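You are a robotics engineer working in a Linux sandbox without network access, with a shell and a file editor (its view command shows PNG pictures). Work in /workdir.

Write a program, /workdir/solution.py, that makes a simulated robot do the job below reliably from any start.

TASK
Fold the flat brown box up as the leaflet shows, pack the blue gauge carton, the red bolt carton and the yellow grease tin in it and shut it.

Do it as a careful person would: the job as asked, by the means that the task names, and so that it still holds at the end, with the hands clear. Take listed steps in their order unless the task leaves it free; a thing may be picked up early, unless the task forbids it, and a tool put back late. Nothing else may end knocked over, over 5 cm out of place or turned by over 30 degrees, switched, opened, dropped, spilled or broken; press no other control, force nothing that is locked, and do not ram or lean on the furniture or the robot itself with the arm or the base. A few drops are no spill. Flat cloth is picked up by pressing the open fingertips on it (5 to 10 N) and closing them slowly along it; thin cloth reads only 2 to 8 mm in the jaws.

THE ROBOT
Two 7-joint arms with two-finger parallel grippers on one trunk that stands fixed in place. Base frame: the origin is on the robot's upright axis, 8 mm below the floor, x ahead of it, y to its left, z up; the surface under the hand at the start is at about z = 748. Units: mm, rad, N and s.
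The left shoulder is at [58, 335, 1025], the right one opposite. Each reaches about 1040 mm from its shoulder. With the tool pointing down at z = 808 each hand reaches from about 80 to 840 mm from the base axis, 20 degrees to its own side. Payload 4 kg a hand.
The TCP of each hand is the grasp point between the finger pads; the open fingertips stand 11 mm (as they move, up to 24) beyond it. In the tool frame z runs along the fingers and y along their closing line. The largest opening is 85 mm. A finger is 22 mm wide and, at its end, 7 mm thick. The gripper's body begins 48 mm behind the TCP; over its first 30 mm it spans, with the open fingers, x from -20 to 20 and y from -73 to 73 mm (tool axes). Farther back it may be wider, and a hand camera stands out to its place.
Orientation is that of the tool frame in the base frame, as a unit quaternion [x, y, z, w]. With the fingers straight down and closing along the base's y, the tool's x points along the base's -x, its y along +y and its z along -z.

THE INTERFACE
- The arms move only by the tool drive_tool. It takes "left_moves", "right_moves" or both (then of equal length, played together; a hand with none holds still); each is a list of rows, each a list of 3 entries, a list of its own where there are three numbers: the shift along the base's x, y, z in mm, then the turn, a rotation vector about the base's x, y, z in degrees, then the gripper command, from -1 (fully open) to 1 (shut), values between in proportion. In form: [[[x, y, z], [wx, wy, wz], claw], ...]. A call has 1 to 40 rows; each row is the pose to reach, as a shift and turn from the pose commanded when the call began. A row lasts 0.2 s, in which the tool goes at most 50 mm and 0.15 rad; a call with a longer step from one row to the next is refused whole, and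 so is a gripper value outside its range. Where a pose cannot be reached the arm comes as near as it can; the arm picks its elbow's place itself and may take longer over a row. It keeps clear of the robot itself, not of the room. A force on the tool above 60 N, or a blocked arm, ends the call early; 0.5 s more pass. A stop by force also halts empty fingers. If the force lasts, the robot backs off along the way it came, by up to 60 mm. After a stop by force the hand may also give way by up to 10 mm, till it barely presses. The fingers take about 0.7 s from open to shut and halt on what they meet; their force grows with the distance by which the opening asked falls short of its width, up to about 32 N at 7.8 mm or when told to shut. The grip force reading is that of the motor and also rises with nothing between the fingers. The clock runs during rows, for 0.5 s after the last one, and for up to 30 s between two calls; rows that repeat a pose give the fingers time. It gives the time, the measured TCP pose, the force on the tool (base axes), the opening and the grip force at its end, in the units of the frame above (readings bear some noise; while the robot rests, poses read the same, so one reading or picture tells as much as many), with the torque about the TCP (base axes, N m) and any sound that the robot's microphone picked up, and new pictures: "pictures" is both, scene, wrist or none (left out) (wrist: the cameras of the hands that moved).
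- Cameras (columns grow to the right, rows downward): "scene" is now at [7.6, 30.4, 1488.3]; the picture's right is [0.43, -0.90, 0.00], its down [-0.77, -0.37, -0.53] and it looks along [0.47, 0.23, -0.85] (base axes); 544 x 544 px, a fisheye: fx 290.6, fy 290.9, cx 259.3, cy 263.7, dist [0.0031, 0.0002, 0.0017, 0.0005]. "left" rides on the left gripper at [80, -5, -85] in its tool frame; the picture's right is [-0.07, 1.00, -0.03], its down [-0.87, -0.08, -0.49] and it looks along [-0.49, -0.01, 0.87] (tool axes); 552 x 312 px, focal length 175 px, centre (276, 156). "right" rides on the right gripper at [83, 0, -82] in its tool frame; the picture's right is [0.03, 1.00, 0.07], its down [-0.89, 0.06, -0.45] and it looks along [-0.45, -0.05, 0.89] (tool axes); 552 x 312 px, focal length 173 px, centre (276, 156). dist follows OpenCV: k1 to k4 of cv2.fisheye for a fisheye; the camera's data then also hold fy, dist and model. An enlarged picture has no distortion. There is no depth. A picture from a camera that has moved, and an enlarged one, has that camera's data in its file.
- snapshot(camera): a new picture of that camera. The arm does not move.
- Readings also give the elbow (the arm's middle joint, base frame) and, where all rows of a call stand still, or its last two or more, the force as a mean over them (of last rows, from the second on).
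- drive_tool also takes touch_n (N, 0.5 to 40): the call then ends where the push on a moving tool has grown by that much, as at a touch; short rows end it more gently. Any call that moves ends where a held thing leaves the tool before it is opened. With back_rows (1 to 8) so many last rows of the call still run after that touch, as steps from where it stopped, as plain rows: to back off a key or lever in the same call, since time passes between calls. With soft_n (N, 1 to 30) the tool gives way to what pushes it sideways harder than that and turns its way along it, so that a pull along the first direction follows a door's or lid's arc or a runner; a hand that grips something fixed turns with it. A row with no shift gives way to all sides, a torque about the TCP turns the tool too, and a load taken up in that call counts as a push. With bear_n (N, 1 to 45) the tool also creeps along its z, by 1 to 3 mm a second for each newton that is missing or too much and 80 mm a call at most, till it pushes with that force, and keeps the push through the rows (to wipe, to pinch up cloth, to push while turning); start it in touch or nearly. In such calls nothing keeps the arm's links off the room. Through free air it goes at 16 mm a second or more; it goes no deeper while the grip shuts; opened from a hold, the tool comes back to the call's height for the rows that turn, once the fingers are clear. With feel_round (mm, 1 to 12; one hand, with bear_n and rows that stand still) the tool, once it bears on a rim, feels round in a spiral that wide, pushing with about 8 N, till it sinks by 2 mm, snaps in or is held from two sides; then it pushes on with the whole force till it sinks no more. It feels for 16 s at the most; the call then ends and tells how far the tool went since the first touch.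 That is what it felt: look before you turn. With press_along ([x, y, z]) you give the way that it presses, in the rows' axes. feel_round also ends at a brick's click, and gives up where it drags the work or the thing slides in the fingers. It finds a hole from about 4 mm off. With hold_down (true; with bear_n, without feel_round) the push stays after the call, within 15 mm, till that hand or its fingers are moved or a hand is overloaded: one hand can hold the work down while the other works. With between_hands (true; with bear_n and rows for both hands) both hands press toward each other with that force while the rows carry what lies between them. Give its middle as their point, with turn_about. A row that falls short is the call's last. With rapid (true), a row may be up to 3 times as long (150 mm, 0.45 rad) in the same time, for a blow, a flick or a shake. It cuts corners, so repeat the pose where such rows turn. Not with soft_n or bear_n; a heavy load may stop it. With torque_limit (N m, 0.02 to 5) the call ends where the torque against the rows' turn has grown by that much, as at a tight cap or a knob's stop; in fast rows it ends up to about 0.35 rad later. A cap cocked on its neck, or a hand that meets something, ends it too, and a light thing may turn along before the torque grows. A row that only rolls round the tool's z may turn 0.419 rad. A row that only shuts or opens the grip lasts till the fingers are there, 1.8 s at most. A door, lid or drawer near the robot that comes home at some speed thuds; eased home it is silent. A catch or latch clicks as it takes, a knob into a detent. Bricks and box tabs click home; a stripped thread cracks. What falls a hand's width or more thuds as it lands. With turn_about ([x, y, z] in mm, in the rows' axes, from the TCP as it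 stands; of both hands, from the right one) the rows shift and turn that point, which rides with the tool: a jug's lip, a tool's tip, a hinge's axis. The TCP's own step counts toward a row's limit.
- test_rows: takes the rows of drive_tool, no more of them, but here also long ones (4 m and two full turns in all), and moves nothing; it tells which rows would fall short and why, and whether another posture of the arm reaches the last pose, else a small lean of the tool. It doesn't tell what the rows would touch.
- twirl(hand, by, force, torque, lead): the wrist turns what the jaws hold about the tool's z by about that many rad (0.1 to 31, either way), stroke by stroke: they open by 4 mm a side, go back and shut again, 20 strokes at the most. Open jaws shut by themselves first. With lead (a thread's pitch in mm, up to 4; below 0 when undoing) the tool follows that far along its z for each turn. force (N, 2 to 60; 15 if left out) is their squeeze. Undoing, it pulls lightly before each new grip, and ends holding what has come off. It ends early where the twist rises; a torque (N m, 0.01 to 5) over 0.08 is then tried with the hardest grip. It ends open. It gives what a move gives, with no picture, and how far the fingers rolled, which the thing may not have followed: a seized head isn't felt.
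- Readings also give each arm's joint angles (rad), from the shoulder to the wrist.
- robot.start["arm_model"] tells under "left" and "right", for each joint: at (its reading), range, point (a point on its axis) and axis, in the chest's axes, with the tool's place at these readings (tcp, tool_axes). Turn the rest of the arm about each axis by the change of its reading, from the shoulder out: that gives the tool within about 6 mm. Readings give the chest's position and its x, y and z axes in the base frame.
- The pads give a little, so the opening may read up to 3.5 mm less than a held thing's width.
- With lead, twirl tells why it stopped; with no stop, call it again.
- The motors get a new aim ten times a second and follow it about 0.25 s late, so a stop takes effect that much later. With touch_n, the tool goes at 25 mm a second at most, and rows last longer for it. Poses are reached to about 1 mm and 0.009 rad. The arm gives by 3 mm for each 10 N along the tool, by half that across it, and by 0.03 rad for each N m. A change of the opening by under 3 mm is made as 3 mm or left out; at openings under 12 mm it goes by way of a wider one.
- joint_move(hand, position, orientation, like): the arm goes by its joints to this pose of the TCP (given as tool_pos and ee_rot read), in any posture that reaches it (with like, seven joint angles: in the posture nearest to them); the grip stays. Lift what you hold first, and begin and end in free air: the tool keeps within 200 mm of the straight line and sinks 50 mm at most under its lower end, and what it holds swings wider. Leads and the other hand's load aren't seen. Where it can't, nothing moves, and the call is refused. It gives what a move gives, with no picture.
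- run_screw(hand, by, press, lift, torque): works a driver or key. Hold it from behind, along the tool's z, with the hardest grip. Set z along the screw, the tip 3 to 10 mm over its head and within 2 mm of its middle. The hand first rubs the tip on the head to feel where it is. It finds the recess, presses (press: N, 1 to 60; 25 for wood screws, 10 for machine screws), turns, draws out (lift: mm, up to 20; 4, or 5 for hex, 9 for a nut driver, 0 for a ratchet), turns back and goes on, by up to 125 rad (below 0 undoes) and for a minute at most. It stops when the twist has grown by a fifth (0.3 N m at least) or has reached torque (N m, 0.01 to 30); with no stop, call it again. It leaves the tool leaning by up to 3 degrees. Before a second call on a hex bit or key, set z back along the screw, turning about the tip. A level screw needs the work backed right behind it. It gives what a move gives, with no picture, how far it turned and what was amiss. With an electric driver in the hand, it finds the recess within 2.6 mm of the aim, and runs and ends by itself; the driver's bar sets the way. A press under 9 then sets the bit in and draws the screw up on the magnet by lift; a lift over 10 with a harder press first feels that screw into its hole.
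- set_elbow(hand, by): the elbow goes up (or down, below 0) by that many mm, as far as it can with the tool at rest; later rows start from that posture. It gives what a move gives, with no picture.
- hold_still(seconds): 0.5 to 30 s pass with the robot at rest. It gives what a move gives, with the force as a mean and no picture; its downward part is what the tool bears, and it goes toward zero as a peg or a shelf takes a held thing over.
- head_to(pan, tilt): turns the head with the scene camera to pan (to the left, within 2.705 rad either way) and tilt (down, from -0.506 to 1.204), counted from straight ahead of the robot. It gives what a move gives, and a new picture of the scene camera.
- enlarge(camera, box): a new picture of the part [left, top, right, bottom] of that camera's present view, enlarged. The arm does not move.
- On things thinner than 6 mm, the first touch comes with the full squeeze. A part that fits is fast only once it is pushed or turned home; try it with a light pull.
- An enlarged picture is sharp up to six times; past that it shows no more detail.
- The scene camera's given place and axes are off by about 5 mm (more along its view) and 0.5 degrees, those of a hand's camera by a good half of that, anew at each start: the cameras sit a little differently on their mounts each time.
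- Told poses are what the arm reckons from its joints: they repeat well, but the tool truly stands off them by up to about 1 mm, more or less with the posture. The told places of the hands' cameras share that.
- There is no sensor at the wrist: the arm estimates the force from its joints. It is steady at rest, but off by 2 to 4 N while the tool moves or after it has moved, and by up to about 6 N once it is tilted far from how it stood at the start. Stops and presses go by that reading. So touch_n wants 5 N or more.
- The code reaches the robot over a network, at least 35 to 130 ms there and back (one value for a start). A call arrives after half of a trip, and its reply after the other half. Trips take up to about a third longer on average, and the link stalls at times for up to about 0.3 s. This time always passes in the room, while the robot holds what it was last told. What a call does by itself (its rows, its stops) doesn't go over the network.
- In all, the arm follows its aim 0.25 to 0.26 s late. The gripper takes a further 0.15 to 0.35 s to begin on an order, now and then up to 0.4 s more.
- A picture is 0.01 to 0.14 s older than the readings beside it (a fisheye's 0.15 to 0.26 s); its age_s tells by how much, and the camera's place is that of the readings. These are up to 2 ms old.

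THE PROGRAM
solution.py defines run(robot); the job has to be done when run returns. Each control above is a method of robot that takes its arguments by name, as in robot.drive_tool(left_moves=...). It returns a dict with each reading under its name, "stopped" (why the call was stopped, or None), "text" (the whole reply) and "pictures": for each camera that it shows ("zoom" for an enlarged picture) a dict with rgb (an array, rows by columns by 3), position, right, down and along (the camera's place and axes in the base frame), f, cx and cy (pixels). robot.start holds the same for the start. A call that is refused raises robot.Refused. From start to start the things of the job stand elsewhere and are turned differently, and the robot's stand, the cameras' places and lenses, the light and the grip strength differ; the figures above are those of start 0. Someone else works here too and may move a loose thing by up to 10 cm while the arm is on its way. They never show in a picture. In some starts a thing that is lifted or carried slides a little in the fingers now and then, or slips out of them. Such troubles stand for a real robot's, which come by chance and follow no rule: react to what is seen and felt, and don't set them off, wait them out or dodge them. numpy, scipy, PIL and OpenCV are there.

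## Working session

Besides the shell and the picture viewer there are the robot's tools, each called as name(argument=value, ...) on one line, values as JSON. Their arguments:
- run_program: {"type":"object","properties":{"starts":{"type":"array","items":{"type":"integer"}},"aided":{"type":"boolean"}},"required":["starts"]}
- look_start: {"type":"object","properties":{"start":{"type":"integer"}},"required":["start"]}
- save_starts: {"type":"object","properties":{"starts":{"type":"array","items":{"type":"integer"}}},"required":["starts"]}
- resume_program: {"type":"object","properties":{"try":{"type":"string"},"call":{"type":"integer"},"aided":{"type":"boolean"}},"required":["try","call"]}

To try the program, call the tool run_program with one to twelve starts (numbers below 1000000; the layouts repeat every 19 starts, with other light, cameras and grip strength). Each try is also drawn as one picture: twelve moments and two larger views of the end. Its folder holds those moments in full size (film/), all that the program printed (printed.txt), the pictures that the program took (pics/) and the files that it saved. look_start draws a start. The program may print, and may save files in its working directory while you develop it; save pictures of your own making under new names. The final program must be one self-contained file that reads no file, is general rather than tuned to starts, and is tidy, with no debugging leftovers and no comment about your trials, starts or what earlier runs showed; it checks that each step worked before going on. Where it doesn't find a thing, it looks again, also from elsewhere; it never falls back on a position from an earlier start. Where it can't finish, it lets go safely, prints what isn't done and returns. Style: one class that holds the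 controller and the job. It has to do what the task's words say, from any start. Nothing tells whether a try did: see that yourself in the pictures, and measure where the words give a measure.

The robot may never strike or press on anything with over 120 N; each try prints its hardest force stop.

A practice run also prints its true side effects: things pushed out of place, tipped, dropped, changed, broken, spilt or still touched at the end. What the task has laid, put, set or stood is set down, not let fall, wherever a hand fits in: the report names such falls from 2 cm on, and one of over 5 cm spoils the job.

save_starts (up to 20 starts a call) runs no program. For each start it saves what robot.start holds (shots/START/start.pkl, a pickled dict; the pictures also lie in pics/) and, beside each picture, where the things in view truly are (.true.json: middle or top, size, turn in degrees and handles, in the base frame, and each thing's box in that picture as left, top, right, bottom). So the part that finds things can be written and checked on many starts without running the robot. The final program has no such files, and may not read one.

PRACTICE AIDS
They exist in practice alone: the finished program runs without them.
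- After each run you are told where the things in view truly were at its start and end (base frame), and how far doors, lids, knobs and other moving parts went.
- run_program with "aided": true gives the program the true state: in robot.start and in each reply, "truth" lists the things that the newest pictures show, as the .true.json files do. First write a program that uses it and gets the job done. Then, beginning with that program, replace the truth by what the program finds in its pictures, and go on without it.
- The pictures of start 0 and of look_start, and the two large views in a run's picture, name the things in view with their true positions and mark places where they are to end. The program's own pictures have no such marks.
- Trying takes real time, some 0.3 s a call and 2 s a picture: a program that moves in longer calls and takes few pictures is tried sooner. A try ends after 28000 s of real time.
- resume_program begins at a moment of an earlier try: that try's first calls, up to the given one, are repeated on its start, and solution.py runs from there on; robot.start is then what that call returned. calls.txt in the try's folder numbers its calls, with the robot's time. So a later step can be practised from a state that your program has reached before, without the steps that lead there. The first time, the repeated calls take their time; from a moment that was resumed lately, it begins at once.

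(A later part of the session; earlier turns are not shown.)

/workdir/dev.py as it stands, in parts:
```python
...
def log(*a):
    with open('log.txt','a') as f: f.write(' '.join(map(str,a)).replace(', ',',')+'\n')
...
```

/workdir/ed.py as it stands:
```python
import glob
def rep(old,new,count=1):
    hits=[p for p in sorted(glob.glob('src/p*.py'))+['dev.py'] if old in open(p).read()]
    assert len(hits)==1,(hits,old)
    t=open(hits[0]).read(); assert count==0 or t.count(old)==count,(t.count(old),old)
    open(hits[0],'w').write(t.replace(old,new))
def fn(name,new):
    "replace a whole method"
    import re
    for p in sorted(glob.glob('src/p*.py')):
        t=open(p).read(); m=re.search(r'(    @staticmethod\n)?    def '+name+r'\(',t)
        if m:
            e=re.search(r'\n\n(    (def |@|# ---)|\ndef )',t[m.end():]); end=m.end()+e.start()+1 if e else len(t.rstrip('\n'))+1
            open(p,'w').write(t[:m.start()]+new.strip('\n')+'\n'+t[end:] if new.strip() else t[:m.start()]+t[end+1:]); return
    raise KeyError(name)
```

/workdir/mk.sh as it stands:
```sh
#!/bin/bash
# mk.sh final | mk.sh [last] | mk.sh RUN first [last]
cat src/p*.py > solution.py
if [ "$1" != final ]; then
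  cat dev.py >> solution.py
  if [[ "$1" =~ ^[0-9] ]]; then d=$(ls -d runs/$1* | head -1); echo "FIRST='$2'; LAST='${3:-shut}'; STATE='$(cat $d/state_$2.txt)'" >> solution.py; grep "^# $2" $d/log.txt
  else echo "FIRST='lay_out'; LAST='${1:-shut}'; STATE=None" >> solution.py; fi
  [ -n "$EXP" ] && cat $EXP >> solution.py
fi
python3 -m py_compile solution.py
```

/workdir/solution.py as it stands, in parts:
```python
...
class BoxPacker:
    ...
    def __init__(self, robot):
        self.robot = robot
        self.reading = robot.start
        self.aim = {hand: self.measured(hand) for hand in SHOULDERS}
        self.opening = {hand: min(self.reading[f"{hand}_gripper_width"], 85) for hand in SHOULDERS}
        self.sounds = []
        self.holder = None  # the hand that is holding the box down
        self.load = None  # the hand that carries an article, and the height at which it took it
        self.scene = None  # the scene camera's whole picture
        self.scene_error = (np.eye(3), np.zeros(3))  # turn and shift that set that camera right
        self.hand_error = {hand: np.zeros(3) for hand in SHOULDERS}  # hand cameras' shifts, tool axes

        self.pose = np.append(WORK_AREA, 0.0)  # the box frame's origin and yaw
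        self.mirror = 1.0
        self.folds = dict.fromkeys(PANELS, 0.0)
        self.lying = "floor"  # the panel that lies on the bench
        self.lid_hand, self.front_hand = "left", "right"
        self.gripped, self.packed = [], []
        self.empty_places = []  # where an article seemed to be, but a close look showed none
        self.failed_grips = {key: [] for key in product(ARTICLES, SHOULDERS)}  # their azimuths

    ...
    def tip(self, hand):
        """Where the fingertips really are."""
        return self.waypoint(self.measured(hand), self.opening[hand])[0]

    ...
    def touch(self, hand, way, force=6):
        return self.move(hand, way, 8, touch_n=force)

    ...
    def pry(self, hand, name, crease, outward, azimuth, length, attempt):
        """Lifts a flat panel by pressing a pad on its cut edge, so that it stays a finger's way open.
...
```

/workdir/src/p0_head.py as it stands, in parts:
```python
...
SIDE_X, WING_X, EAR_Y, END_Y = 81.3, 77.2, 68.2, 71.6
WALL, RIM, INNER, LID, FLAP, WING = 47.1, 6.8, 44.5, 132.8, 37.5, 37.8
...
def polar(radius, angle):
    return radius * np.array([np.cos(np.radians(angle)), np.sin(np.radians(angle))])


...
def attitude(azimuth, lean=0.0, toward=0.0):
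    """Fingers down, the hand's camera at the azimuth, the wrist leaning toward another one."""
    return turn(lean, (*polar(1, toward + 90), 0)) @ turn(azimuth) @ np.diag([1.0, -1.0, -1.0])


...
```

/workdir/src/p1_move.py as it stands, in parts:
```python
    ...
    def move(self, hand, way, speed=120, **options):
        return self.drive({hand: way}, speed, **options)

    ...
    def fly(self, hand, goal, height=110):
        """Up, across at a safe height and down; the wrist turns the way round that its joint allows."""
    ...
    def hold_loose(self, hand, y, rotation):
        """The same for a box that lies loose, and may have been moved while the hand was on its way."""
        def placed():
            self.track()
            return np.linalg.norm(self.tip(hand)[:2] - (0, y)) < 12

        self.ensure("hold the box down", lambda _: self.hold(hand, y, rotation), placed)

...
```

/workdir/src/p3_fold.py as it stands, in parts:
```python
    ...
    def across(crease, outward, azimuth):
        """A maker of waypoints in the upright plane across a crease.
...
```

```bash
cd /workdir && cat src/p3_fold.py
```

```text
    # ------------------------------------------------------------------ getting ready

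    def ensure(self, what, action, done, tries=3):
        """Does an action, again if need be, until it runs through and a check shows that it has worked."""
        for attempt in range(tries):
            trouble = None
            try:
                action(attempt)
            except RuntimeError as error:
                trouble = error
            if done() and not trouble:
                return
            print(f"{what}: {trouble or 'not yet done'}")
            if self.holder and self.reading[f"{self.holder}_ft_force"][2] < 20:
                self.bear_down()
        raise RuntimeError(f"could not {what}")

    def find_blank(self):
        self.park_both()
        for sideways in (0, 300, -300):
            middle = WORK_AREA + (0, sideways, 0)
            self.scene = self.call("head_to", pan=float(np.arctan2(middle[1], middle[0])), tilt=0.98)["pictures"]["scene"]
            view = self.look(middle, 150)
            guesses = self.search_box(view, middle, (240, 320), np.arange(0, 360, 4))[:3]
            pose, match = max((self.fit_pose(view, guess) for guess in guesses), key=lambda fit: fit[1])
            if match > 0.18:
                self.pose = pose
                self.pose = self.fit_pose(self.look(), pose, (0, 1, 2, 3))[0]
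                if np.cos(np.radians(pose[3])) < 0:
                    self.mirror, self.lid_hand, self.front_hand = -1.0, "right", "left"
                return view
        raise RuntimeError("the flat box is not to be seen")

    def feel_bench(self, hand):
        self.fly(hand, ((0, 0, 35), attitude(0), 0), 190)
        if not self.move(hand, [((0, 0, -30), attitude(0), 0)], 12, touch_n=6):
            raise RuntimeError("the blank was not felt")
        sight = self.pose[:3] - self.scene["position"]
        self.pose[:3] += sight / sight[2] * (self.tip(hand)[2] - BOARD + 0.4)

    def lay_out(self):
        """Takes the blank by its near side and slides it to where both hands can work on it."""
        goal = self.choose_place(self.find_blank())
        end = -1 if self.mirror * wrap(self.pose[3], 180) > 0 else 1
        hand, holder = (self.lid_hand, self.front_hand)[::end]
        self.feel_bench(hand)
        self.calibrate(hand)
        goal[2] = self.pose[2]

        def slide(attempt):
            self.hold_loose(holder, -25 * end, attitude(0, 40, -90 * end))
            self.pinch(hand, self.pry(hand, "near side", (-SIDE_X, 30 * end), 180, 90 * end, WALL, attempt), WALL, 82, 70)
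            if not self.has_board(hand):
                raise RuntimeError("the side is not between the fingers")
            self.park(holder)
            swing, pivot = self.mirror * wrap(goal[3] - self.pose[3]), np.array([0, 60, 0])
            shift = self.to_box(self.to_base(pivot, goal)) - pivot
            point, rotation, _ = self.here(hand)
            self.move(hand, [(pivot + part * shift + turn(part * swing) @ (point - pivot), turn(part * swing) @ rotation, 0)
                             for part in np.linspace(0, 1, 16)], 25, touch_n=20)
            self.pose = goal.copy()
            self.hold(holder, -25 * end, attitude(0, 40, -90 * end))
            self.move(hand, [self.here(hand, opening=60)] * 5)

        def arrived():
            self.park_both()
            self.fit_fold(self.track(), "near side")
            return np.linalg.norm((self.pose - goal)[:2]) < 15 and abs(wrap(self.pose[3] - goal[3])) < 5

        self.ensure("slide the blank into place", slide, arrived, 4)
        self.calibrate(holder)

    def calibrate(self, hand):
        """Sets the cameras right on the blank: a hand camera's error cancels between opposite views."""
        fits = {}

        def look(_):
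            for azimuth in (0, 180):
                view = self.look_down(hand, (0, 50), azimuth)
                fits[azimuth] = self.fit_pose(view, self.pose, (0, 1, 2, 3))[0], self.measured(hand)[1]
            self.park(hand)

        self.ensure("measure the blank", look, self.lies_still)
        self.pose[[0, 1, 3]] = (fits[0][0] + fits[180][0])[[0, 1, 3]] / 2
        self.hand_error[hand] += fits[0][1].T @ (self.pose - fits[0][0])[:3]
        self.scene_error = np.eye(3), np.zeros(3)
        view = self.look()
        guess = self.search_box(view, self.pose[:3], (40, 40), [self.pose[3]])[0]
        seen = self.fit_pose(view, guess, (0, 1, 2, 3))[0]
        rotation = turn(self.pose[3] - seen[3])
        self.scene_error = rotation, self.pose[:3] - rotation @ seen[:3]

    # ------------------------------------------------------------------ folding

    @staticmethod
    def across(crease, outward, azimuth):
        """A maker of waypoints in the upright plane across a crease.

        It takes a point as (outward from the crease, up), the wrist's outward lean and the opening.
        The outer finger's pad is put at that point, or else the place so far inward from that pad.
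        """
        def at(point, lean, opening, inward=0.0):
            out, up = np.asarray(point) - polar(opening / 2 - inward, -lean)
            return np.append(crease + polar(out, outward), up), attitude(azimuth, lean, outward), opening
        return at

    def pry(self, hand, name, crease, outward, azimuth, length, attempt):
        """Lifts a flat panel by pressing a pad on its cut edge, so that it stays a finger's way open.

        A first, firm lift leaves the edge just off the bench, where the pad then takes it easily.
        Returns the waypoint maker for the crease as it was felt.
        """
        at = seen = self.across(np.array(crease, float), outward, azimuth)
        if self.folds[name] > 18:
            self.fly(hand, at((length + 12, 25), 3.5, 85))
            return at

        def arc(squeeze, angle):
            return at(polar(length, angle) + (-squeeze, level), 3.5, 85)

        self.fly(hand, at((length - 20, 25), 3.5, 85))
        low = 8 + polar(length, self.folds[name])[1]  # coming from over the panel, no finger lands on an article
        self.move(hand, [at((out, low), 3.5, 85) for out in (length - 20, length + 14)], 40)
        for squeeze, top in ((11 + 3 * attempt, 33), (6, 55)):
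            self.move(hand, [at((length + 8, 3), 3.5, 85)], 50)
            self.touch(hand, [at((length + 8, -4), 3.5, 85)], 5)
            level = np.clip((self.tip(hand) - at((0, 0), 3.5, 85)[0])[2] - 0.5, -2.5, 1)
            if not self.touch(hand, [arc(-6, 0), arc(18, 0)]):
                raise RuntimeError("the panel's edge was not felt")
            error = (self.tip(hand) - seen((length, 0), 3.5, 85)[0])[:2] @ polar(1, outward)
            at = self.across(crease + polar(np.clip(error, -12, 3), outward), outward, azimuth)
            self.move(hand, [arc(squeeze, angle) for angle in [0, 0, *range(0, top, 5)] + [top] * 6], 25)
            self.move(hand, [arc(left, part * top) for left, part in ((4, 0.9), (0, 0.73), (-5, 0.5), (-10, 0.45))], 50)
        return at

    def push_over(self, hand, at, length, angle, lean, opening, lap=10):
        """Gets a pad behind a panel that stands open, lapping its edge, and pushes it to an angle."""
        low = 3 + lean / 8

        def pushing(to):
            edge = polar(length, to) + polar(BOARD / 2, to - 90) + (0, BOARD / 2)
            out, up = edge - polar(lap, max(to, 90 - lean))
            return at((out, max(up, low)), lean, opening)

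        self.move(hand, [at((length + 11, low), lean, opening)] * 3 + [at((length - 3, low), lean, opening)], 50)
        self.move(hand, [pushing(to) for to in [*range(32, angle, 8), angle]], 40)
        return pushing

    def pinch(self, hand, at, length, angle, opening):
        """Takes a panel that stands open between the fingers, at an angle to the bench."""
        self.push_over(hand, at, length, angle, 90 - angle, opening, 20)
        self.move(hand, [at(polar(length - 20, angle) + (0, BOARD / 2), 90 - angle, 0)] * 5, 25)

    def has_board(self, hand):
        return 1.5 < self.reading[f"{hand}_gripper_width"] < 5

    def crease(self, hand, at, length, angle, lean, opening, seconds):
        """Folds a panel that stands open over to an angle, holds it there and lets it spring back."""
        pushing = self.push_over(hand, at, length, angle, lean, opening)
        if seconds:
            self.wait(seconds)
        self.move(hand, [pushing(to) for to in range(angle - 25, int(0.4 * angle), -15)]
                  + [at((85 - 0.4 * angle, 80), 5, opening)], 100)

    def fold_panel(self, name, crease, outward, length, angle):
        """Folds a side or wing far enough over that it springs back to about upright."""
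        hand = self.lid_hand

        def fold(attempt):
            self.crease(hand, self.pry(hand, name, crease, outward, 90, length, attempt), length, angle, 5, 70, 15)

        def upright():
            view = self.look_down(hand, crease, 90)  # from the head, flat and upright can look alike
            self.park(hand)
            self.track()
            return self.fit_fold(view, name) >= 68

        self.ensure(f"fold the {name}", fold, upright, 4)

    def fold_ear(self, side, end):
        """Sweeps an ear inward with the shut fingers, past square; low down, so that its side stays as it is."""
        hand, name = self.lid_hand if end == "back" else self.front_hand, f"{side} {end} ear"
        rotation = attitude(0, 3, 0) if side == "far" else attitude(0, 9, 180)

        def sweep(_):
            way = [((SIDES[side] * (84 - 42 * sin + 15 * cos), ENDS[end] * (EAR_Y + 42 * cos + 13 * sin), 11), rotation, 0)
                   for cos, sin in (polar(1, angle) for angle in range(-20, 141, 10))]
            self.fly(hand, way[0], 80)
            caught = self.move(hand, way, 25, touch_n=14)
            if caught:
                self.move(hand, [self.here(hand, (SIDES[side] * 8, ENDS[end] * 8, 0))], 50)
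                raise RuntimeError("the ear catches")
            self.wait(5)
            self.move(hand, way[:7:-2], 100)

        def folded():
            self.park(hand)
            return self.fit_fold(self.track(), name) >= 68

        self.ensure(f"fold the {name} in", sweep, folded, 4)

    def raise_sides(self):
        self.hold_loose(self.front_hand, -25, attitude(0, 40, -90))
        for side, sign in SIDES.items():
            self.fold_panel(f"{side} side", (sign * SIDE_X, 30), 90 - 90 * sign, WALL, 146)

    def fold_ears(self):
        for side in SIDES:
            self.fold_ear(side, "back")
        self.park(self.front_hand)
        self.track()
        self.hold_loose(self.lid_hand, 50, attitude(0, 30, 90))
        for side in SIDES:
            self.fold_ear(side, "front")

    def curl_front(self, attempt):
        """Creases the front wall's foot, then its top, holding the narrow rim and the inner wall flat in the jaws."""
        hand, foot = self.front_hand, np.array([-WALL - RIM, BOARD / 2])
        at = self.pry(hand, "front wall", (0, INNER_Y), -90, 0, INNER, attempt)

        def pushing(front):
            edge = polar(WALL, front) + polar(RIM, front + 8) + polar(INNER, front + 22) + polar(BOARD / 2, front - 68)
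            return at(foot + edge - polar(12, max(front + 22, 65)), 25, 42)

        def holding(front, top, opening=0, clear=3.5):
            return at(foot + polar(WALL, front) + polar(clear, front + top), 90 - front - top, opening, opening / 2)

        self.move(hand, [at((INNER + 12, 6), 25, 42)] * 3 + [at((INNER - 6, 6), 25, 42)], 50)
        self.move(hand, [pushing(front) for front in (*range(6, 91, 12), *range(78, 29, -12))], 50)
        at = self.across(np.array([0, INNER_Y]), -90, 0)
        self.move(hand, [holding(42, 10, 42)] + [holding(42, 10)] * 5, 40)
        if not self.has_board(hand):
            raise RuntimeError("the inner wall is not between the fingers")
        self.move(hand, [holding(42 - 27 * part, 10 + 96 * part) for part in np.linspace(0, 1, 16)], 25)
        self.wait(8)
        self.move(hand, [holding(24, 84), holding(33, 62)] + [holding(33, 62, 30)] * 4 + [holding(33, 62, 30, 70)], 50)
        self.folds.update({"front wall": 31, "wall top": 51})

    def roll_front(self):
        """The outer finger stands the front wall up while the inner one rolls the rest over the ears."""
        hand, at = self.front_hand, self.across(np.array([50, -END_Y]), -90, 0)
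        way = [at((out, up), lean, opening) for out, up, lean, opening in (
            (100, 22, 40, 50), (60, 30, 40, 50), (25, 33, 40, 50), (12, 36, 40, 50), (3, 38, 40, 50), (3, 26, 40, 50), (3, 26, 30, 45),
            (3, 26, 20, 41), (3, 25, 10, 37), (3, 24, 0, 32), (2, 17, 0, 22), (1.5, 14, 0, 14))]
        self.fly(hand, way[0])
        self.move(hand, way[:3], 40)
        for waypoint in way[3:]:
            self.move(hand, [waypoint], 20)
        for count, height in enumerate((16, 9) * 5):
            opening = max(9.3 - 2 * count, 0)
            self.move(hand, [at((8.6, height), 0, 24)] * 3 + [at((opening / 2 - 3, height), 0, opening)] * 12, 30)
            if 8 < self.reading[f"{hand}_gripper_width"] < 10.2:
                return
        raise RuntimeError("the inner wall does not lie against the front wall")

    def lock_front(self):
        """The lid hand presses the tabs home, while the front hand pinches the double wall and eases off in turns."""
        hand, rotation = self.lid_hand, attitude(90, 24, 120)
        self.release_hold()
        self.fly(hand, ((-60, 70, 90), rotation, 0), 90)
        self.move(hand, [((-60, -67, 66), rotation, 0)])
        self.touch(hand, [((-60, -67, 44), rotation, 0)])
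        self.move(hand, [self.here(hand, (0, 0, -6))], 10)
        for opening in (16, 8) * 4:
            if self.sounds.count("click") >= 2:
                break
            self.move(hand, [self.here(hand, (0, 0, -2))], 10)
            self.set_jaws(self.front_hand, *[opening] * 3)
        self.move(hand, [((-60, -67, 66), rotation, 0), ((-60, 70, 90), rotation, 0)])

    def fold_front(self):
        def fold(attempt):
            if not self.holder:
                self.hold_loose(self.lid_hand, 50, attitude(0, 30, 90))
            view = self.track()
            if attempt and not self.folds["inner wall"]:
                self.fit_fold(view, "front wall", "wall top")
            if self.folds["wall top"] < 48:
                self.curl_front(attempt)
            self.folds.update({"front wall": 80, "wall top": 65, "inner wall": 90})
            self.roll_front()
            self.lock_front()

        def locked():
            self.set_jaws(self.front_hand, 30, 30)
            self.park_both()
            clicked = self.sounds.count("click") >= 2
            if clicked:
                self.folds.update({name: 90 for name in PANELS if "front" in name or "side" in name})
                self.folds.update({"wall top": 82, "inner wall": 98})
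            view = self.track()
            return clicked and self.fit_fold(view, "front wall") > 78

        self.sounds = []
        self.ensure("lock the front wall", fold, locked, 4)
        self.folds["front wall"] = 90

    @staticmethod
    def by_flap(back, lid, flap, opening=0):
        """The hand on the flap, with the back wall and the lid at these folds and the flap at that slope."""
        out, up = polar(WALL, back) + polar(LID, back + lid) + polar(FLAP - 20, flap)
        return (0, END_Y + out, up + BOARD / 2), attitude(0, 90 - flap, 90), opening

    def raise_back(self):
        """Pulls the back wall up by the flap, then lays the lid down again, which tips the tray up."""
        hand = self.lid_hand

        def take_flap(attempt):
            self.pinch(hand, self.pry(hand, "flap", (0, FLAP_Y), 90, 0, FLAP, attempt), FLAP, 60, 25)

        self.park(hand)
        self.track()
        self.hold_loose(self.front_hand, 140, attitude(-90, 32, -90))
        self.ensure("take the lid by its flap", take_flap, lambda: self.has_board(hand), 4)
        self.folds["flap"] = 60
        self.hold_loose(self.front_hand, 10, attitude(-90, 27, -90))
        self.move(hand, [self.by_flap(back, min(back, 15), max(60, back + 12)) for back in range(0, 91, 6)], 80)
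        self.wait(8)
        self.move(hand, [self.by_flap(back, max(0, back - 66) / 2, max(60, back + 12)) for back in range(84, 47, -6)], 80)
        self.release_hold()
        self.move(self.front_hand, [self.here(self.front_hand, shift) for shift in ((0, -10, 40), (0, -70, 140))])
        self.move(hand, [self.by_flap(back, 0, 60) for back in range(42, -1, -6)], 80)
        if not self.has_board(hand):
            raise RuntimeError("the flap slipped out of the fingers")
        self.folds.update({"back wall": 35, "lid": 7, "flap": 45})
        self.lying = "lid"

    def fold_lid_parts(self):
        """The flap is creased only lightly: its spring is what keeps the lid shut."""
        hand, holder, at = self.lid_hand, self.front_hand, self.across(np.array([0, FLAP_Y]), 90, 0)

        def take_flap(_):
            self.fly(hand, at(polar(FLAP + 15, 58), 28, 36, 18))
            self.move(hand, [at(polar(FLAP - 17, 58), 28, 36, 18)] + [self.by_flap(0, 0, 60)] * 5, 40)

        self.hold(holder, 150, attitude(0, 30, -90), 170)
        self.move(hand, [self.here(hand, opening=20)])
        self.crease(hand, at, FLAP, 100, 15, 40, 0)
        self.park(hand)
        self.track()
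        for side, sign in SIDES.items():
            self.fold_panel(f"{side} wing", (sign * WING_X, 205), 90 - 90 * sign, WING, 162)
        self.ensure("take the lid by its flap", take_flap, lambda: self.has_board(hand))
        self.park(holder)
        self.move(hand, [self.by_flap(back, 0, max(60, back + 50)) for back in range(0, 41, 5)]
                  + [self.by_flap(40, 0, 90, 36)] * 4, 50)
        self.lying = "floor"
        self.park(hand)
```

```bash
cd /workdir && cat dev.py; cat runs/074_start72/log.txt | cut -c1-260 | head -70
```

```text
# ---------------------------------------------------------------- development wrapper
import pickle, sys, traceback
SHORT={'left side':'Ls','right side':'Rs','left front ear':'LFe','right front ear':'RFe','left back ear':'LBe','right back ear':'RBe','front wall':'F','wall top':'T','inner wall':'I','back wall':'B','lid':'Lid','left lid wing':'Lw','right lid wing':'Rw','lid flap':'Fl'}
def log(*a):
    with open('log.txt','a') as f: f.write(' '.join(map(str,a)).replace(', ',',')+'\n')
def print(*a): log('!',*a)
r1=lambda v: np.round(np.array(v,float),1).tolist()
def caller():
    f=sys._getframe(2)
    while f.f_code.co_name in('move','drive','touch','call','<lambda>'): f=f.f_back
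    return f.f_code.co_name
class Dev(BoxPacker):
    n=0; T={}; old={}; seen=[]
    def call(s,control,**a):
        if s.n>750: raise ValueError('call cap')
        r=super().call(control,**a); s.n+=1
        s.now={t['name']:t for t in r.get('truth',[])}; s.T.update(s.now)
        x=[l for l in r['text'].split('\n') if l and not l.startswith(('left_','right_','left joints','right joints','clock','chest','head','picture','stops so')) and 'times; it' not in l and 'as was asked' not in l and control not in('enlarge','snapshot') and 'bear_n' not in a]
        if x: log('! TXT',s.n,caller(),' '.join(x)[:220])
        return r
    def ang(s):
        b=s.now.get('flat brown box')
        new={v:f"{s.now['flat brown box '+k]['now']:.0f}".replace('-0','0') for k,v in SHORT.items() if 'flat brown box '+k in s.now}
        if b: new['box']=f"{b['centre']},{b['yaw']},{b['tilt']}".replace('.0','')
        out=' '.join(f'{k}={v}' for k,v in new.items() if s.old.get(k,'0')!=v); s.old.update(new); return out
    def drive(s,ways,speed,**o):
        try: return super().drive(ways,speed,**o)
        finally:
            h=list(ways)[0]; F=lambda h:np.round(s.axes().T@s.reading[h+'_ft_force']).astype(int).tolist()
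            log(' ',s.n,caller(),h[0],r1(s.tip(h)),'F',F(h),F('left' if h=='right' else 'right'),'w',s.reading[h+'_gripper_width'],s.reading[h+'_gripper_force'] if s.load else '',s.ang(),'STOP' if s.reading['stopped'] else '',np.degrees(s.reading[h+'_joint angles']).astype(int).tolist() if caller()=='fly' else '')
    def set_jaws(s,h,*w):
        super().set_jaws(h,*w); log(' ',s.n,'jaws',round(w[-1],2),s.reading[h+'_gripper_width'],s.reading[h+'_gripper_force'])
    def err(s,tag):
        b=s.now.get('flat brown box')
        if b and s.lying=='floor': log('*',s.n,tag,r1(s.pose[:3]+[0,0,1.5]-b['centre']),r1(wrap(s.pose[3]-b['yaw'])))
        else: log('*',s.n,tag,'at',r1(s.pose))
    def track(s):
        v=super().track(); s.err('track'); return v
    def calibrate(s,h):
        super().calibrate(h); s.err('calib'); log('  hand',{h:r1(e) for h,e in s.hand_error.items()})
    def fit_pose(s,v,p,free=(0,1,3)):
        q,m=super().fit_pose(v,p,free); log('  fit',r1(q),round(float(m),2)); return q,m
    def fit_fold(s,v,name,*more):
        a=super().fit_fold(v,name,*more); more and log('* also',[s.folds[m] for m in more]); far,near=('right','left') if s.mirror>0 else ('left','right')
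        log('*',s.n,'fold',name,a,s.now.get('flat brown box '+name.replace('far',far).replace('near',near),{}).get('now')); return a
    def find_article(s,v,name):
        a=super().find_article(v,name); t=s.now.get(name)
        if a and t: log('*',s.n,name.split()[0],r1((a['middle']-t['centre'])[:2]),r1([a['length']-t['size'][0],a['width']-t['size'][1]]),'' if 'tin' in name else r1(wrap(a['heading']-t['yaw'],180)))
        else: log('*',s.n,name.split()[0],a and {k:r1(x) for k,x in a.items()})
        return a
    def choose_place(s,v):
        g=super().choose_place(v); log('* goal',r1(g),'from',r1(s.pose)); return g
    def pick_up(s,name,articles):
        g=s.plan_grip(name,articles); log('* grip',name,g and (g[1],r1([g[0],*g[2:]]))); return super().pick_up(name,articles)
    def state(s):
        return {k:v for k,v in s.__dict__.items() if k not in('robot','reading','now')}|{'scene':s.scene and {**s.scene,'rgb':np.zeros((544,1))}}
STEPS=['lay_out','raise_sides','fold_ears','fold_front','raise_back','fold_lid_parts','pack','shut']
def staged(name):
    def f(s):
        if STEPS.index(name)<STEPS.index(FIRST) or STEPS.index(name)>STEPS.index(LAST): return
        log('#',name,'call',s.n,'t',s.reading['clock']); open(f'state_{name}.txt','w').write(pickle.dumps(s.state()).hex()); getattr(BoxPacker,name)(s)
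    return f
for _n in STEPS: setattr(Dev,_n,staged(_n))
def run(robot):
    d=Dev(robot)
    if STATE: d.__dict__.update(pickle.loads(bytes.fromhex(STATE)))
    try: exp(d) if 'exp' in globals() else d.run()
    except Exception: log('! CRASH',traceback.format_exc()[-900:])
    log('# end',d.n,d.reading['clock'],' '.join(f'{k}={v}' for k,v in d.old.items()))
  123 fly r [0.8,-25.1,58.9] F [-2,0,0] [1,1,1] w 0.0  Ls=44 box=[429,-12,745],-4,0  [-11,43,-33,122,-67,17,49]
  124 hold r [0.2,-24.8,12.8] F [-1,-1,1] [1,1,1] w 0.0    
  125 bear_down r [0.1,-23.2,4.8] F [-1,-5,35] [1,1,1] w 0.0  box=[429,-10,745],-4,0  
  fit [429.1,-10.2,743.7,356.3] 0.35
  fit [429.1,-10.2,743.7,356.3] 0.35
* 126 track [0.1,-0.2,0.2] 0.3
  127 fly l [100.8,29.9,27.7] F [1,2,1] [-1,-4,34] w 85.1    [42,53,18,75,-19,57,-106]
squeeze 11
  128 exp l [94.5,29.7,2.5] F [-1,2,3] [-1,-4,34] w 85.1    
  129 exp l [80.8,33.3,2.5] F [10,5,0] [-6,-4,35] w 85.7  box=[425,-8,745],-3,0  
  130 exp l [80.6,33.2,4.2] F [8,5,-1] [-6,-4,35] w 85.7  Rs=2  
  131 exp l [80.2,33.2,6.8] F [8,4,-1] [-6,-4,34] w 85.7  Rs=6  
  132 exp l [80.0,32.7,8.7] F [9,4,-1] [-6,-4,35] w 85.7  Rs=7  
  133 exp l [79.4,32.9,9.8] F [8,3,0] [-7,-4,34] w 85.7  Rs=8 box=[424,-8,745],-3,0  
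  134 exp l [74.5,29.9,11.3] F [-1,1,1] [-6,-4,34] w 85.1  Rs=0  
squeeze 16
  135 exp l [94.3,30.0,2.3] F [0,1,3] [-6,-3,34] w 85.1    
  136 exp l [76.7,32.9,3.0] F [11,3,1] [-8,-3,35] w 85.7  Rs=1 box=[421,-7,745],-1,0  
  137 exp l [76.6,32.9,4.8] F [10,4,0] [-8,-3,35] w 85.7  Rs=3  
  138 exp l [76.3,32.9,6.5] F [10,4,0] [-8,-3,34] w 85.7  Rs=6  
  139 exp l [76.1,33.0,8.3] F [10,4,0] [-8,-3,34] w 85.7  Rs=7  
  140 exp l [75.5,33.1,10.1] F [10,4,-1] [-8,-3,34] w 85.7  Rs=10  
  141 exp l [75.3,33.2,11.6] F [11,4,-1] [-8,-4,34] w 85.7  Rs=11  
  142 exp l [69.4,29.9,14.0] F [0,1,1] [-6,-2,36] w 85.1  Rs=0 box=[423,-6,745],-1,0  
squeeze 21
  143 exp l [95.5,29.8,2.3] F [0,1,3] [-6,-2,35] w 85.1  box=[424,-6,745],-1,0  
  144 exp l [74.4,33.1,2.8] F [13,5,0] [-8,-2,35] w 85.7  Rs=1 box=[420,-6,745],1,0  
  145 exp l [73.6,33.5,5.3] F [12,4,0] [-9,-2,36] w 85.7  Rs=4 box=[419,-6,745],1,0  
  146 exp l [73.3,33.7,7.3] F [12,4,0] [-9,-3,36] w 85.7  Rs=7  
  147 exp l [72.9,33.8,9.3] F [12,4,0] [-9,-2,35] w 85.7  Rs=9  
  148 exp l [72.8,33.6,10.6] F [11,5,-1] [-9,-3,36] w 85.7  Rs=10  
  149 exp l [72.4,33.8,12.0] F [12,5,-1] [-10,-2,35] w 85.7  Rs=12  
  150 exp l [71.6,33.3,14.2] F [12,4,-1] [-9,-2,35] w 85.7  Rs=14  
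  151 exp l [62.6,29.5,17.4] F [0,2,0] [-6,-1,34] w 85.1  Rs=0 box=[422,-6,745],1,0  
# end 151 355.1 Ls=44 Rs=0 LFe=0 RFe=0 LBe=0 RBe=0 F=0 T=0 I=0 B=0 Lid=0 box=[422,-6,745],1,0 Rw=0
```

```bash
cd /workdir && cat > exp2.py <<'E'
def exp(s):
    hand=s.lid_hand; s.hold_loose(s.front_hand,-25,attitude(0,40,-90)); length=WALL
    at=s.across(np.array([SIDE_X,10.]),0,90)
    s.fly(hand,at((length+14,25),3.5,85))
    for q in (11,16,21,26):
        log('squeeze',q)
        s.move(hand,[at((length+8,8),3.5,85),at((length+8,3),3.5,85),at((length+8,-1),3.5,85)],50)
        s.move(hand,[at((length-q,-1),3.5,85)]*3,25)
        for a in (5,10,15,20,25,33):
            s.move(hand,[at(polar(length,a)+(-q,-1),3.5,85)],8)
            if a>5 and s.now['flat brown box right side']['now']<1: break
        else: break
E
EXP=exp2.py ./mk.sh 072_start72 raise_sides
```

```text
# raise_sides call 122 t 302.6
```

resume_program(try="072_start72", call=122, aided=true)

```text
start 72: the program ran to its end; ended at 345 s after 24 calls; force stops 0; side effects: kit box is still touched; picture: runs/075_start72/film.png
truly, at the start (base frame, mm): flat brown box middle [424.0, 11.0, 745.0], turned -22.0 degrees; blue gauge carton middle [640.0, 225.0, 754.0], turned -51.0 degrees; flat brown box inside top [424.0, 13.0, 746.0], turned -22.0 degrees; red bolt carton middle [628.0, -128.0, 753.0], turned -57.0 degrees; yellow grease tin middle [690.0, 77.0, 754.0], turned -76.0 degrees; steel knurled nut middle [512.0, -434.0, 881.0], turned -9.0 degrees; red tray middle [556.0, -280.0, 757.0], turned -71.0 degrees; lantern handle middle [555.0, -440.0, 890.0], turned -9.0 degrees; flat brown box right front ear middle [485.0, -119.0, 745.0], turned to -0.0 degrees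 (shut 90.0, open 0.0); lantern hood middle [555.0, -440.0, 845.0], turned -9.0 degrees; steel knurled nut middle [597.0, -447.0, 881.0], turned -9.0 degrees; flat brown box inner wall middle [368.0, -127.0, 745.0], turned to 0.0 degrees (shut 90.0, open 0.0); flat brown box wall top middle [378.0, -102.0, 745.0], turned to -0.0 degrees (shut 90.0, open 0.0); flat brown box front wall middle [388.0, -78.0, 745.0], turned to -0.0 degrees (shut 90.0, open 0.0); flat brown box right side middle [521.0, -28.0, 745.0], turned to -0.0 degrees (shut 90.0, open 0.0); flat brown box lid flap middle [524.0, 262.0, 745.0], turned to 0.0 degrees (shut 90.0, open 0.0)
truly, at the end (base frame, mm): flat brown box middle [423.0, -6.0, 745.0], turned -1.0 degrees; blue gauge carton middle [664.0, 218.0, 754.0], turned -51.0 degrees; flat brown box inside top [423.0, -4.0, 746.0], turned -1.0 degrees; red bolt carton middle [628.0, -128.0, 753.0], turned -57.0 degrees; yellow grease tin middle [690.0, 77.0, 754.0], turned -76.0 degrees; flat brown box right side middle [528.0, -7.0, 749.0], turned to 9.4 degrees (shut 90.0, open 0.0); flat brown box front wall middle [422.0, -101.0, 745.0], turned to 0.1 degrees (shut 90.0, open 0.0); flat brown box wall top middle [422.0, -128.0, 745.0], turned to -0.0 degrees (shut 90.0, open 0.0); flat brown box right back ear middle [529.0, 88.0, 749.0], turned to 0.1 degrees (shut 90.0, open 0.0); flat brown box left side middle [325.0, -5.0, 761.0], turned to 44.4 degrees (shut 90.0, open 0.0); flat brown box inner wall middle [422.0, -155.0, 745.0], turned to -0.0 degrees (shut 90.0, open 0.0); flat brown box right front ear middle [527.0, -105.0, 749.0], turned to 0.0 degrees (shut 90.0, open 0.0); flat brown box left front ear middle [324.0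, -102.0, 761.0], turned to 0.0 degrees (shut 90.0, open 0.0); flat brown box back wall middle [425.0, 89.0, 745.0], turned to 0.0 degrees (shut 90.0, open 0.0); flat brown box left back ear middle [326.0, 90.0, 761.0], turned to 0.0 degrees (shut 90.0, open 0.0); flat brown box right lid wing middle [520.0, 181.0, 745.0], turned to 0.2 degrees (shut 90.0, open 0.0)
truly, parts that move: flat brown box right front ear turns from 90 (shut) to 0 (open) degrees: -0 at the start, -0 to -0 on the way, 0 at the end; flat brown box inner wall turns from 90 (shut) to 0 (open) degrees: 0 at the start, 0 to 0 on the way, -0 at the end; flat brown box wall top turns from 90 (shut) to 0 (open) degrees: -0 at the start, -0 to -0 on the way, -0 at the end; flat brown box front wall turns from 90 (shut) to 0 (open) degrees: -0 at the start, -0 to 0.1 on the way, 0.1 at the end; flat brown box right side turns from 90 (shut) to 0 (open) degrees: -0 at the start, -0 to 27.3 on the way, 9.4 at the end; flat brown box lid flap turns from 90 (shut) to 0 (open) degrees: 0 at the start, 0 to 0 on the way, 0 at the end; flat brown box left lid wing turns from 90 (shut) to 0 (open) degrees: 0 at the start, 0 to 0 on the way, 0 at the end; flat brown box lid turns from 90 (shut) to 0 (open) degrees: 0 at the start, 0 to 0 on the way, -0 at the end
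```

```bash
cd /workdir && cat runs/075_start72/log.txt | cut -c1-200 | head -70
```

```text
  123 fly r [0.8,-25.1,58.9] F [-2,0,0] [1,1,1] w 0.0  Ls=44 box=[429,-12,745],-4,0  [-11,43,-33,122,-67,17,49]
  124 hold r [0.2,-24.8,12.8] F [-1,-1,1] [1,1,1] w 0.0    
  125 bear_down r [0.1,-22.8,4.8] F [-1,-6,35] [1,1,1] w 0.0  box=[429,-10,745],-4,0  
  fit [429.4,-10.5,743.7,356.3] 0.35
  fit [429.4,-10.5,743.7,356.3] 0.35
* 126 track [0.4,-0.5,0.2] 0.3
  127 fly l [100.2,10.3,27.7] F [1,2,1] [-1,-5,35] w 85.1    [39,53,10,72,-11,57,-113]
squeeze 11
  128 exp l [94.6,9.6,2.5] F [-1,2,3] [-1,-5,34] w 85.7    
  129 exp l [81.4,13.3,2.4] F [9,4,0] [-5,-3,34] w 85.7  box=[425,-8,745],-3,0  
  130 exp l [80.8,13.2,5.4] F [10,3,-1] [-6,-3,34] w 85.7  Rs=4  
  131 exp l [80.5,13.3,9.2] F [10,3,-2] [-6,-3,34] w 85.7  Rs=9  
  132 exp l [73.3,10.2,13.7] F [0,1,1] [-6,-3,34] w 85.1  Rs=0  
squeeze 16
  133 exp l [94.6,10.3,2.7] F [0,2,4] [-6,-3,33] w 85.1    
  134 exp l [78.1,13.0,2.9] F [12,2,1] [-9,-2,34] w 85.7  Rs=1 box=[422,-7,745],-2,0  
  135 exp l [77.5,13.0,6.4] F [11,3,0] [-10,-2,34] w 85.7  Rs=5 box=[422,-6,745],-2,0  
  136 exp l [77.0,13.0,9.9] F [10,4,-1] [-9,-2,34] w 85.7  Rs=10  
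  137 exp l [76.0,12.9,14.3] F [11,2,0] [-10,-2,34] w 85.7  Rs=15  
  138 exp l [67.5,10.1,17.6] F [1,1,1] [-5,0,35] w 85.1  Rs=0 box=[425,-6,745],-2,0  
squeeze 21
  139 exp l [94.5,10.2,2.4] F [-1,2,3] [-5,0,35] w 85.7    
  140 exp l [75.2,13.2,3.7] F [15,3,2] [-10,-3,38] w 85.7  Rs=2 box=[420,-5,745],-1,0  
  141 exp l [74.6,13.5,7.5] F [16,4,0] [-11,-2,37] w 85.7  Rs=7 box=[419,-5,745],0,0  
  142 exp l [74.1,13.2,11.1] F [14,3,0] [-11,-1,36] w 85.7  Rs=11  
  143 exp l [72.7,13.5,15.5] F [14,4,0] [-11,-1,36] w 85.7  Rs=17  
  144 exp l [71.3,13.3,19.5] F [14,5,1] [-11,-2,36] w 85.7  Rs=22  
  145 exp l [69.5,13.2,23.6] F [13,4,2] [-11,-2,37] w 85.7  Rs=27  
  146 exp l [57.6,10.1,27.1] F [0,2,1] [-7,0,36] w 85.1  Rs=9 box=[423,-6,745],-1,0  
# end 146 345.2 Ls=44 Rs=9 LFe=0 RFe=0 LBe=0 RBe=0 F=0 T=0 I=0 B=0 Lid=0 box=[423,-6,745],-1,0 Rw=0
```

```bash
cd /workdir && cat > /tmp/e.py <<'E'
from ed import *
fn('pry','''    def pry(self, hand, name, crease, outward, azimuth, length, attempt):
        """Lifts a flat panel by pressing a pad on its cut edge, so that it stays a finger's way open.

        A first, firm lift leaves the edge just off the bench, where the pad then takes it easily.
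        The pad pushes nearly toward the holding hand, so that the box does not turn away.
        Returns the waypoint maker for the crease as it was felt.
        """
        crease, along = np.array(crease, float), polar(1, outward + 90)
        if self.folds[name] > 18:
            at = self.across(crease, outward, azimuth)
            self.fly(hand, at((length + 12, 25), 3.5, 85))
            return at

        def arc(squeeze, angle):
            return at(polar(length, angle) + (-squeeze, level), 3.5, 85)

        if attempt:
            self.pry_depth = min(self.pry_depth + 5, 27)
        lever = (crease - self.tip(self.holder)[:2]) @ along
        aside = along * (np.clip(lever, -38, 38) - lever)
        at = seen = self.across(crease + aside, outward, azimuth)
        self.fly(hand, at((length - 20, 25), 3.5, 85))
        low = 8 + polar(length, self.folds[name])[1]  # coming from over the panel, no finger lands on an article
        self.move(hand, [at((out, low), 3.5, 85) for out in (length - 20, length + 14)], 40)
        for squeeze, top, speed in ((self.pry_depth, 33, 12), (self.pry_depth / 2, 55, 25)):
            self.move(hand, [at((length + 8, 3), 3.5, 85)], 50)
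            self.touch(hand, [at((length + 8, -4), 3.5, 85)], 5)
            level = np.clip((self.tip(hand) - at((0, 0), 3.5, 85)[0])[2] - 0.5, -2.5, 1)
            if not self.touch(hand, [arc(-6, 0), arc(18, 0)]):
                raise RuntimeError("the panel's edge was not felt")
            error = (self.tip(hand) - seen((length, 0), 3.5, 85)[0])[:2] @ polar(1, outward)
            felt = crease + polar(np.clip(error, -12, 3), outward)
            at = self.across(felt + aside, outward, azimuth)
            self.move(hand, [arc(squeeze, angle) for angle in [0, 0, *range(0, top, 5)] + [top] * 6], speed)
            self.move(hand, [arc(left, part * top) for left, part in ((4, 0.9), (0, 0.73), (-5, 0.5), (-10, 0.45))], 50)
        return self.across(felt, outward, azimuth)
''')
rep('''        self.gripped, self.packed = [], []
''','''        self.pry_depth = 12  # how far a prying pad is driven past an edge; it grows if the pads slip
        self.gripped, self.packed = [], []
''')
E
python3 - <<'E'
exec(open('/tmp/e.py').read())
E
./mk.sh; grep -n "pry_depth" solution.py
```

```text
113:        self.pry_depth = 12  # how far a prying pad is driven past an edge; it grows if the pads slip
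676:            self.pry_depth = min(self.pry_depth + 5, 27)
683:        for squeeze, top, speed in ((self.pry_depth, 33, 12), (self.pry_depth / 2, 55, 25)):
```

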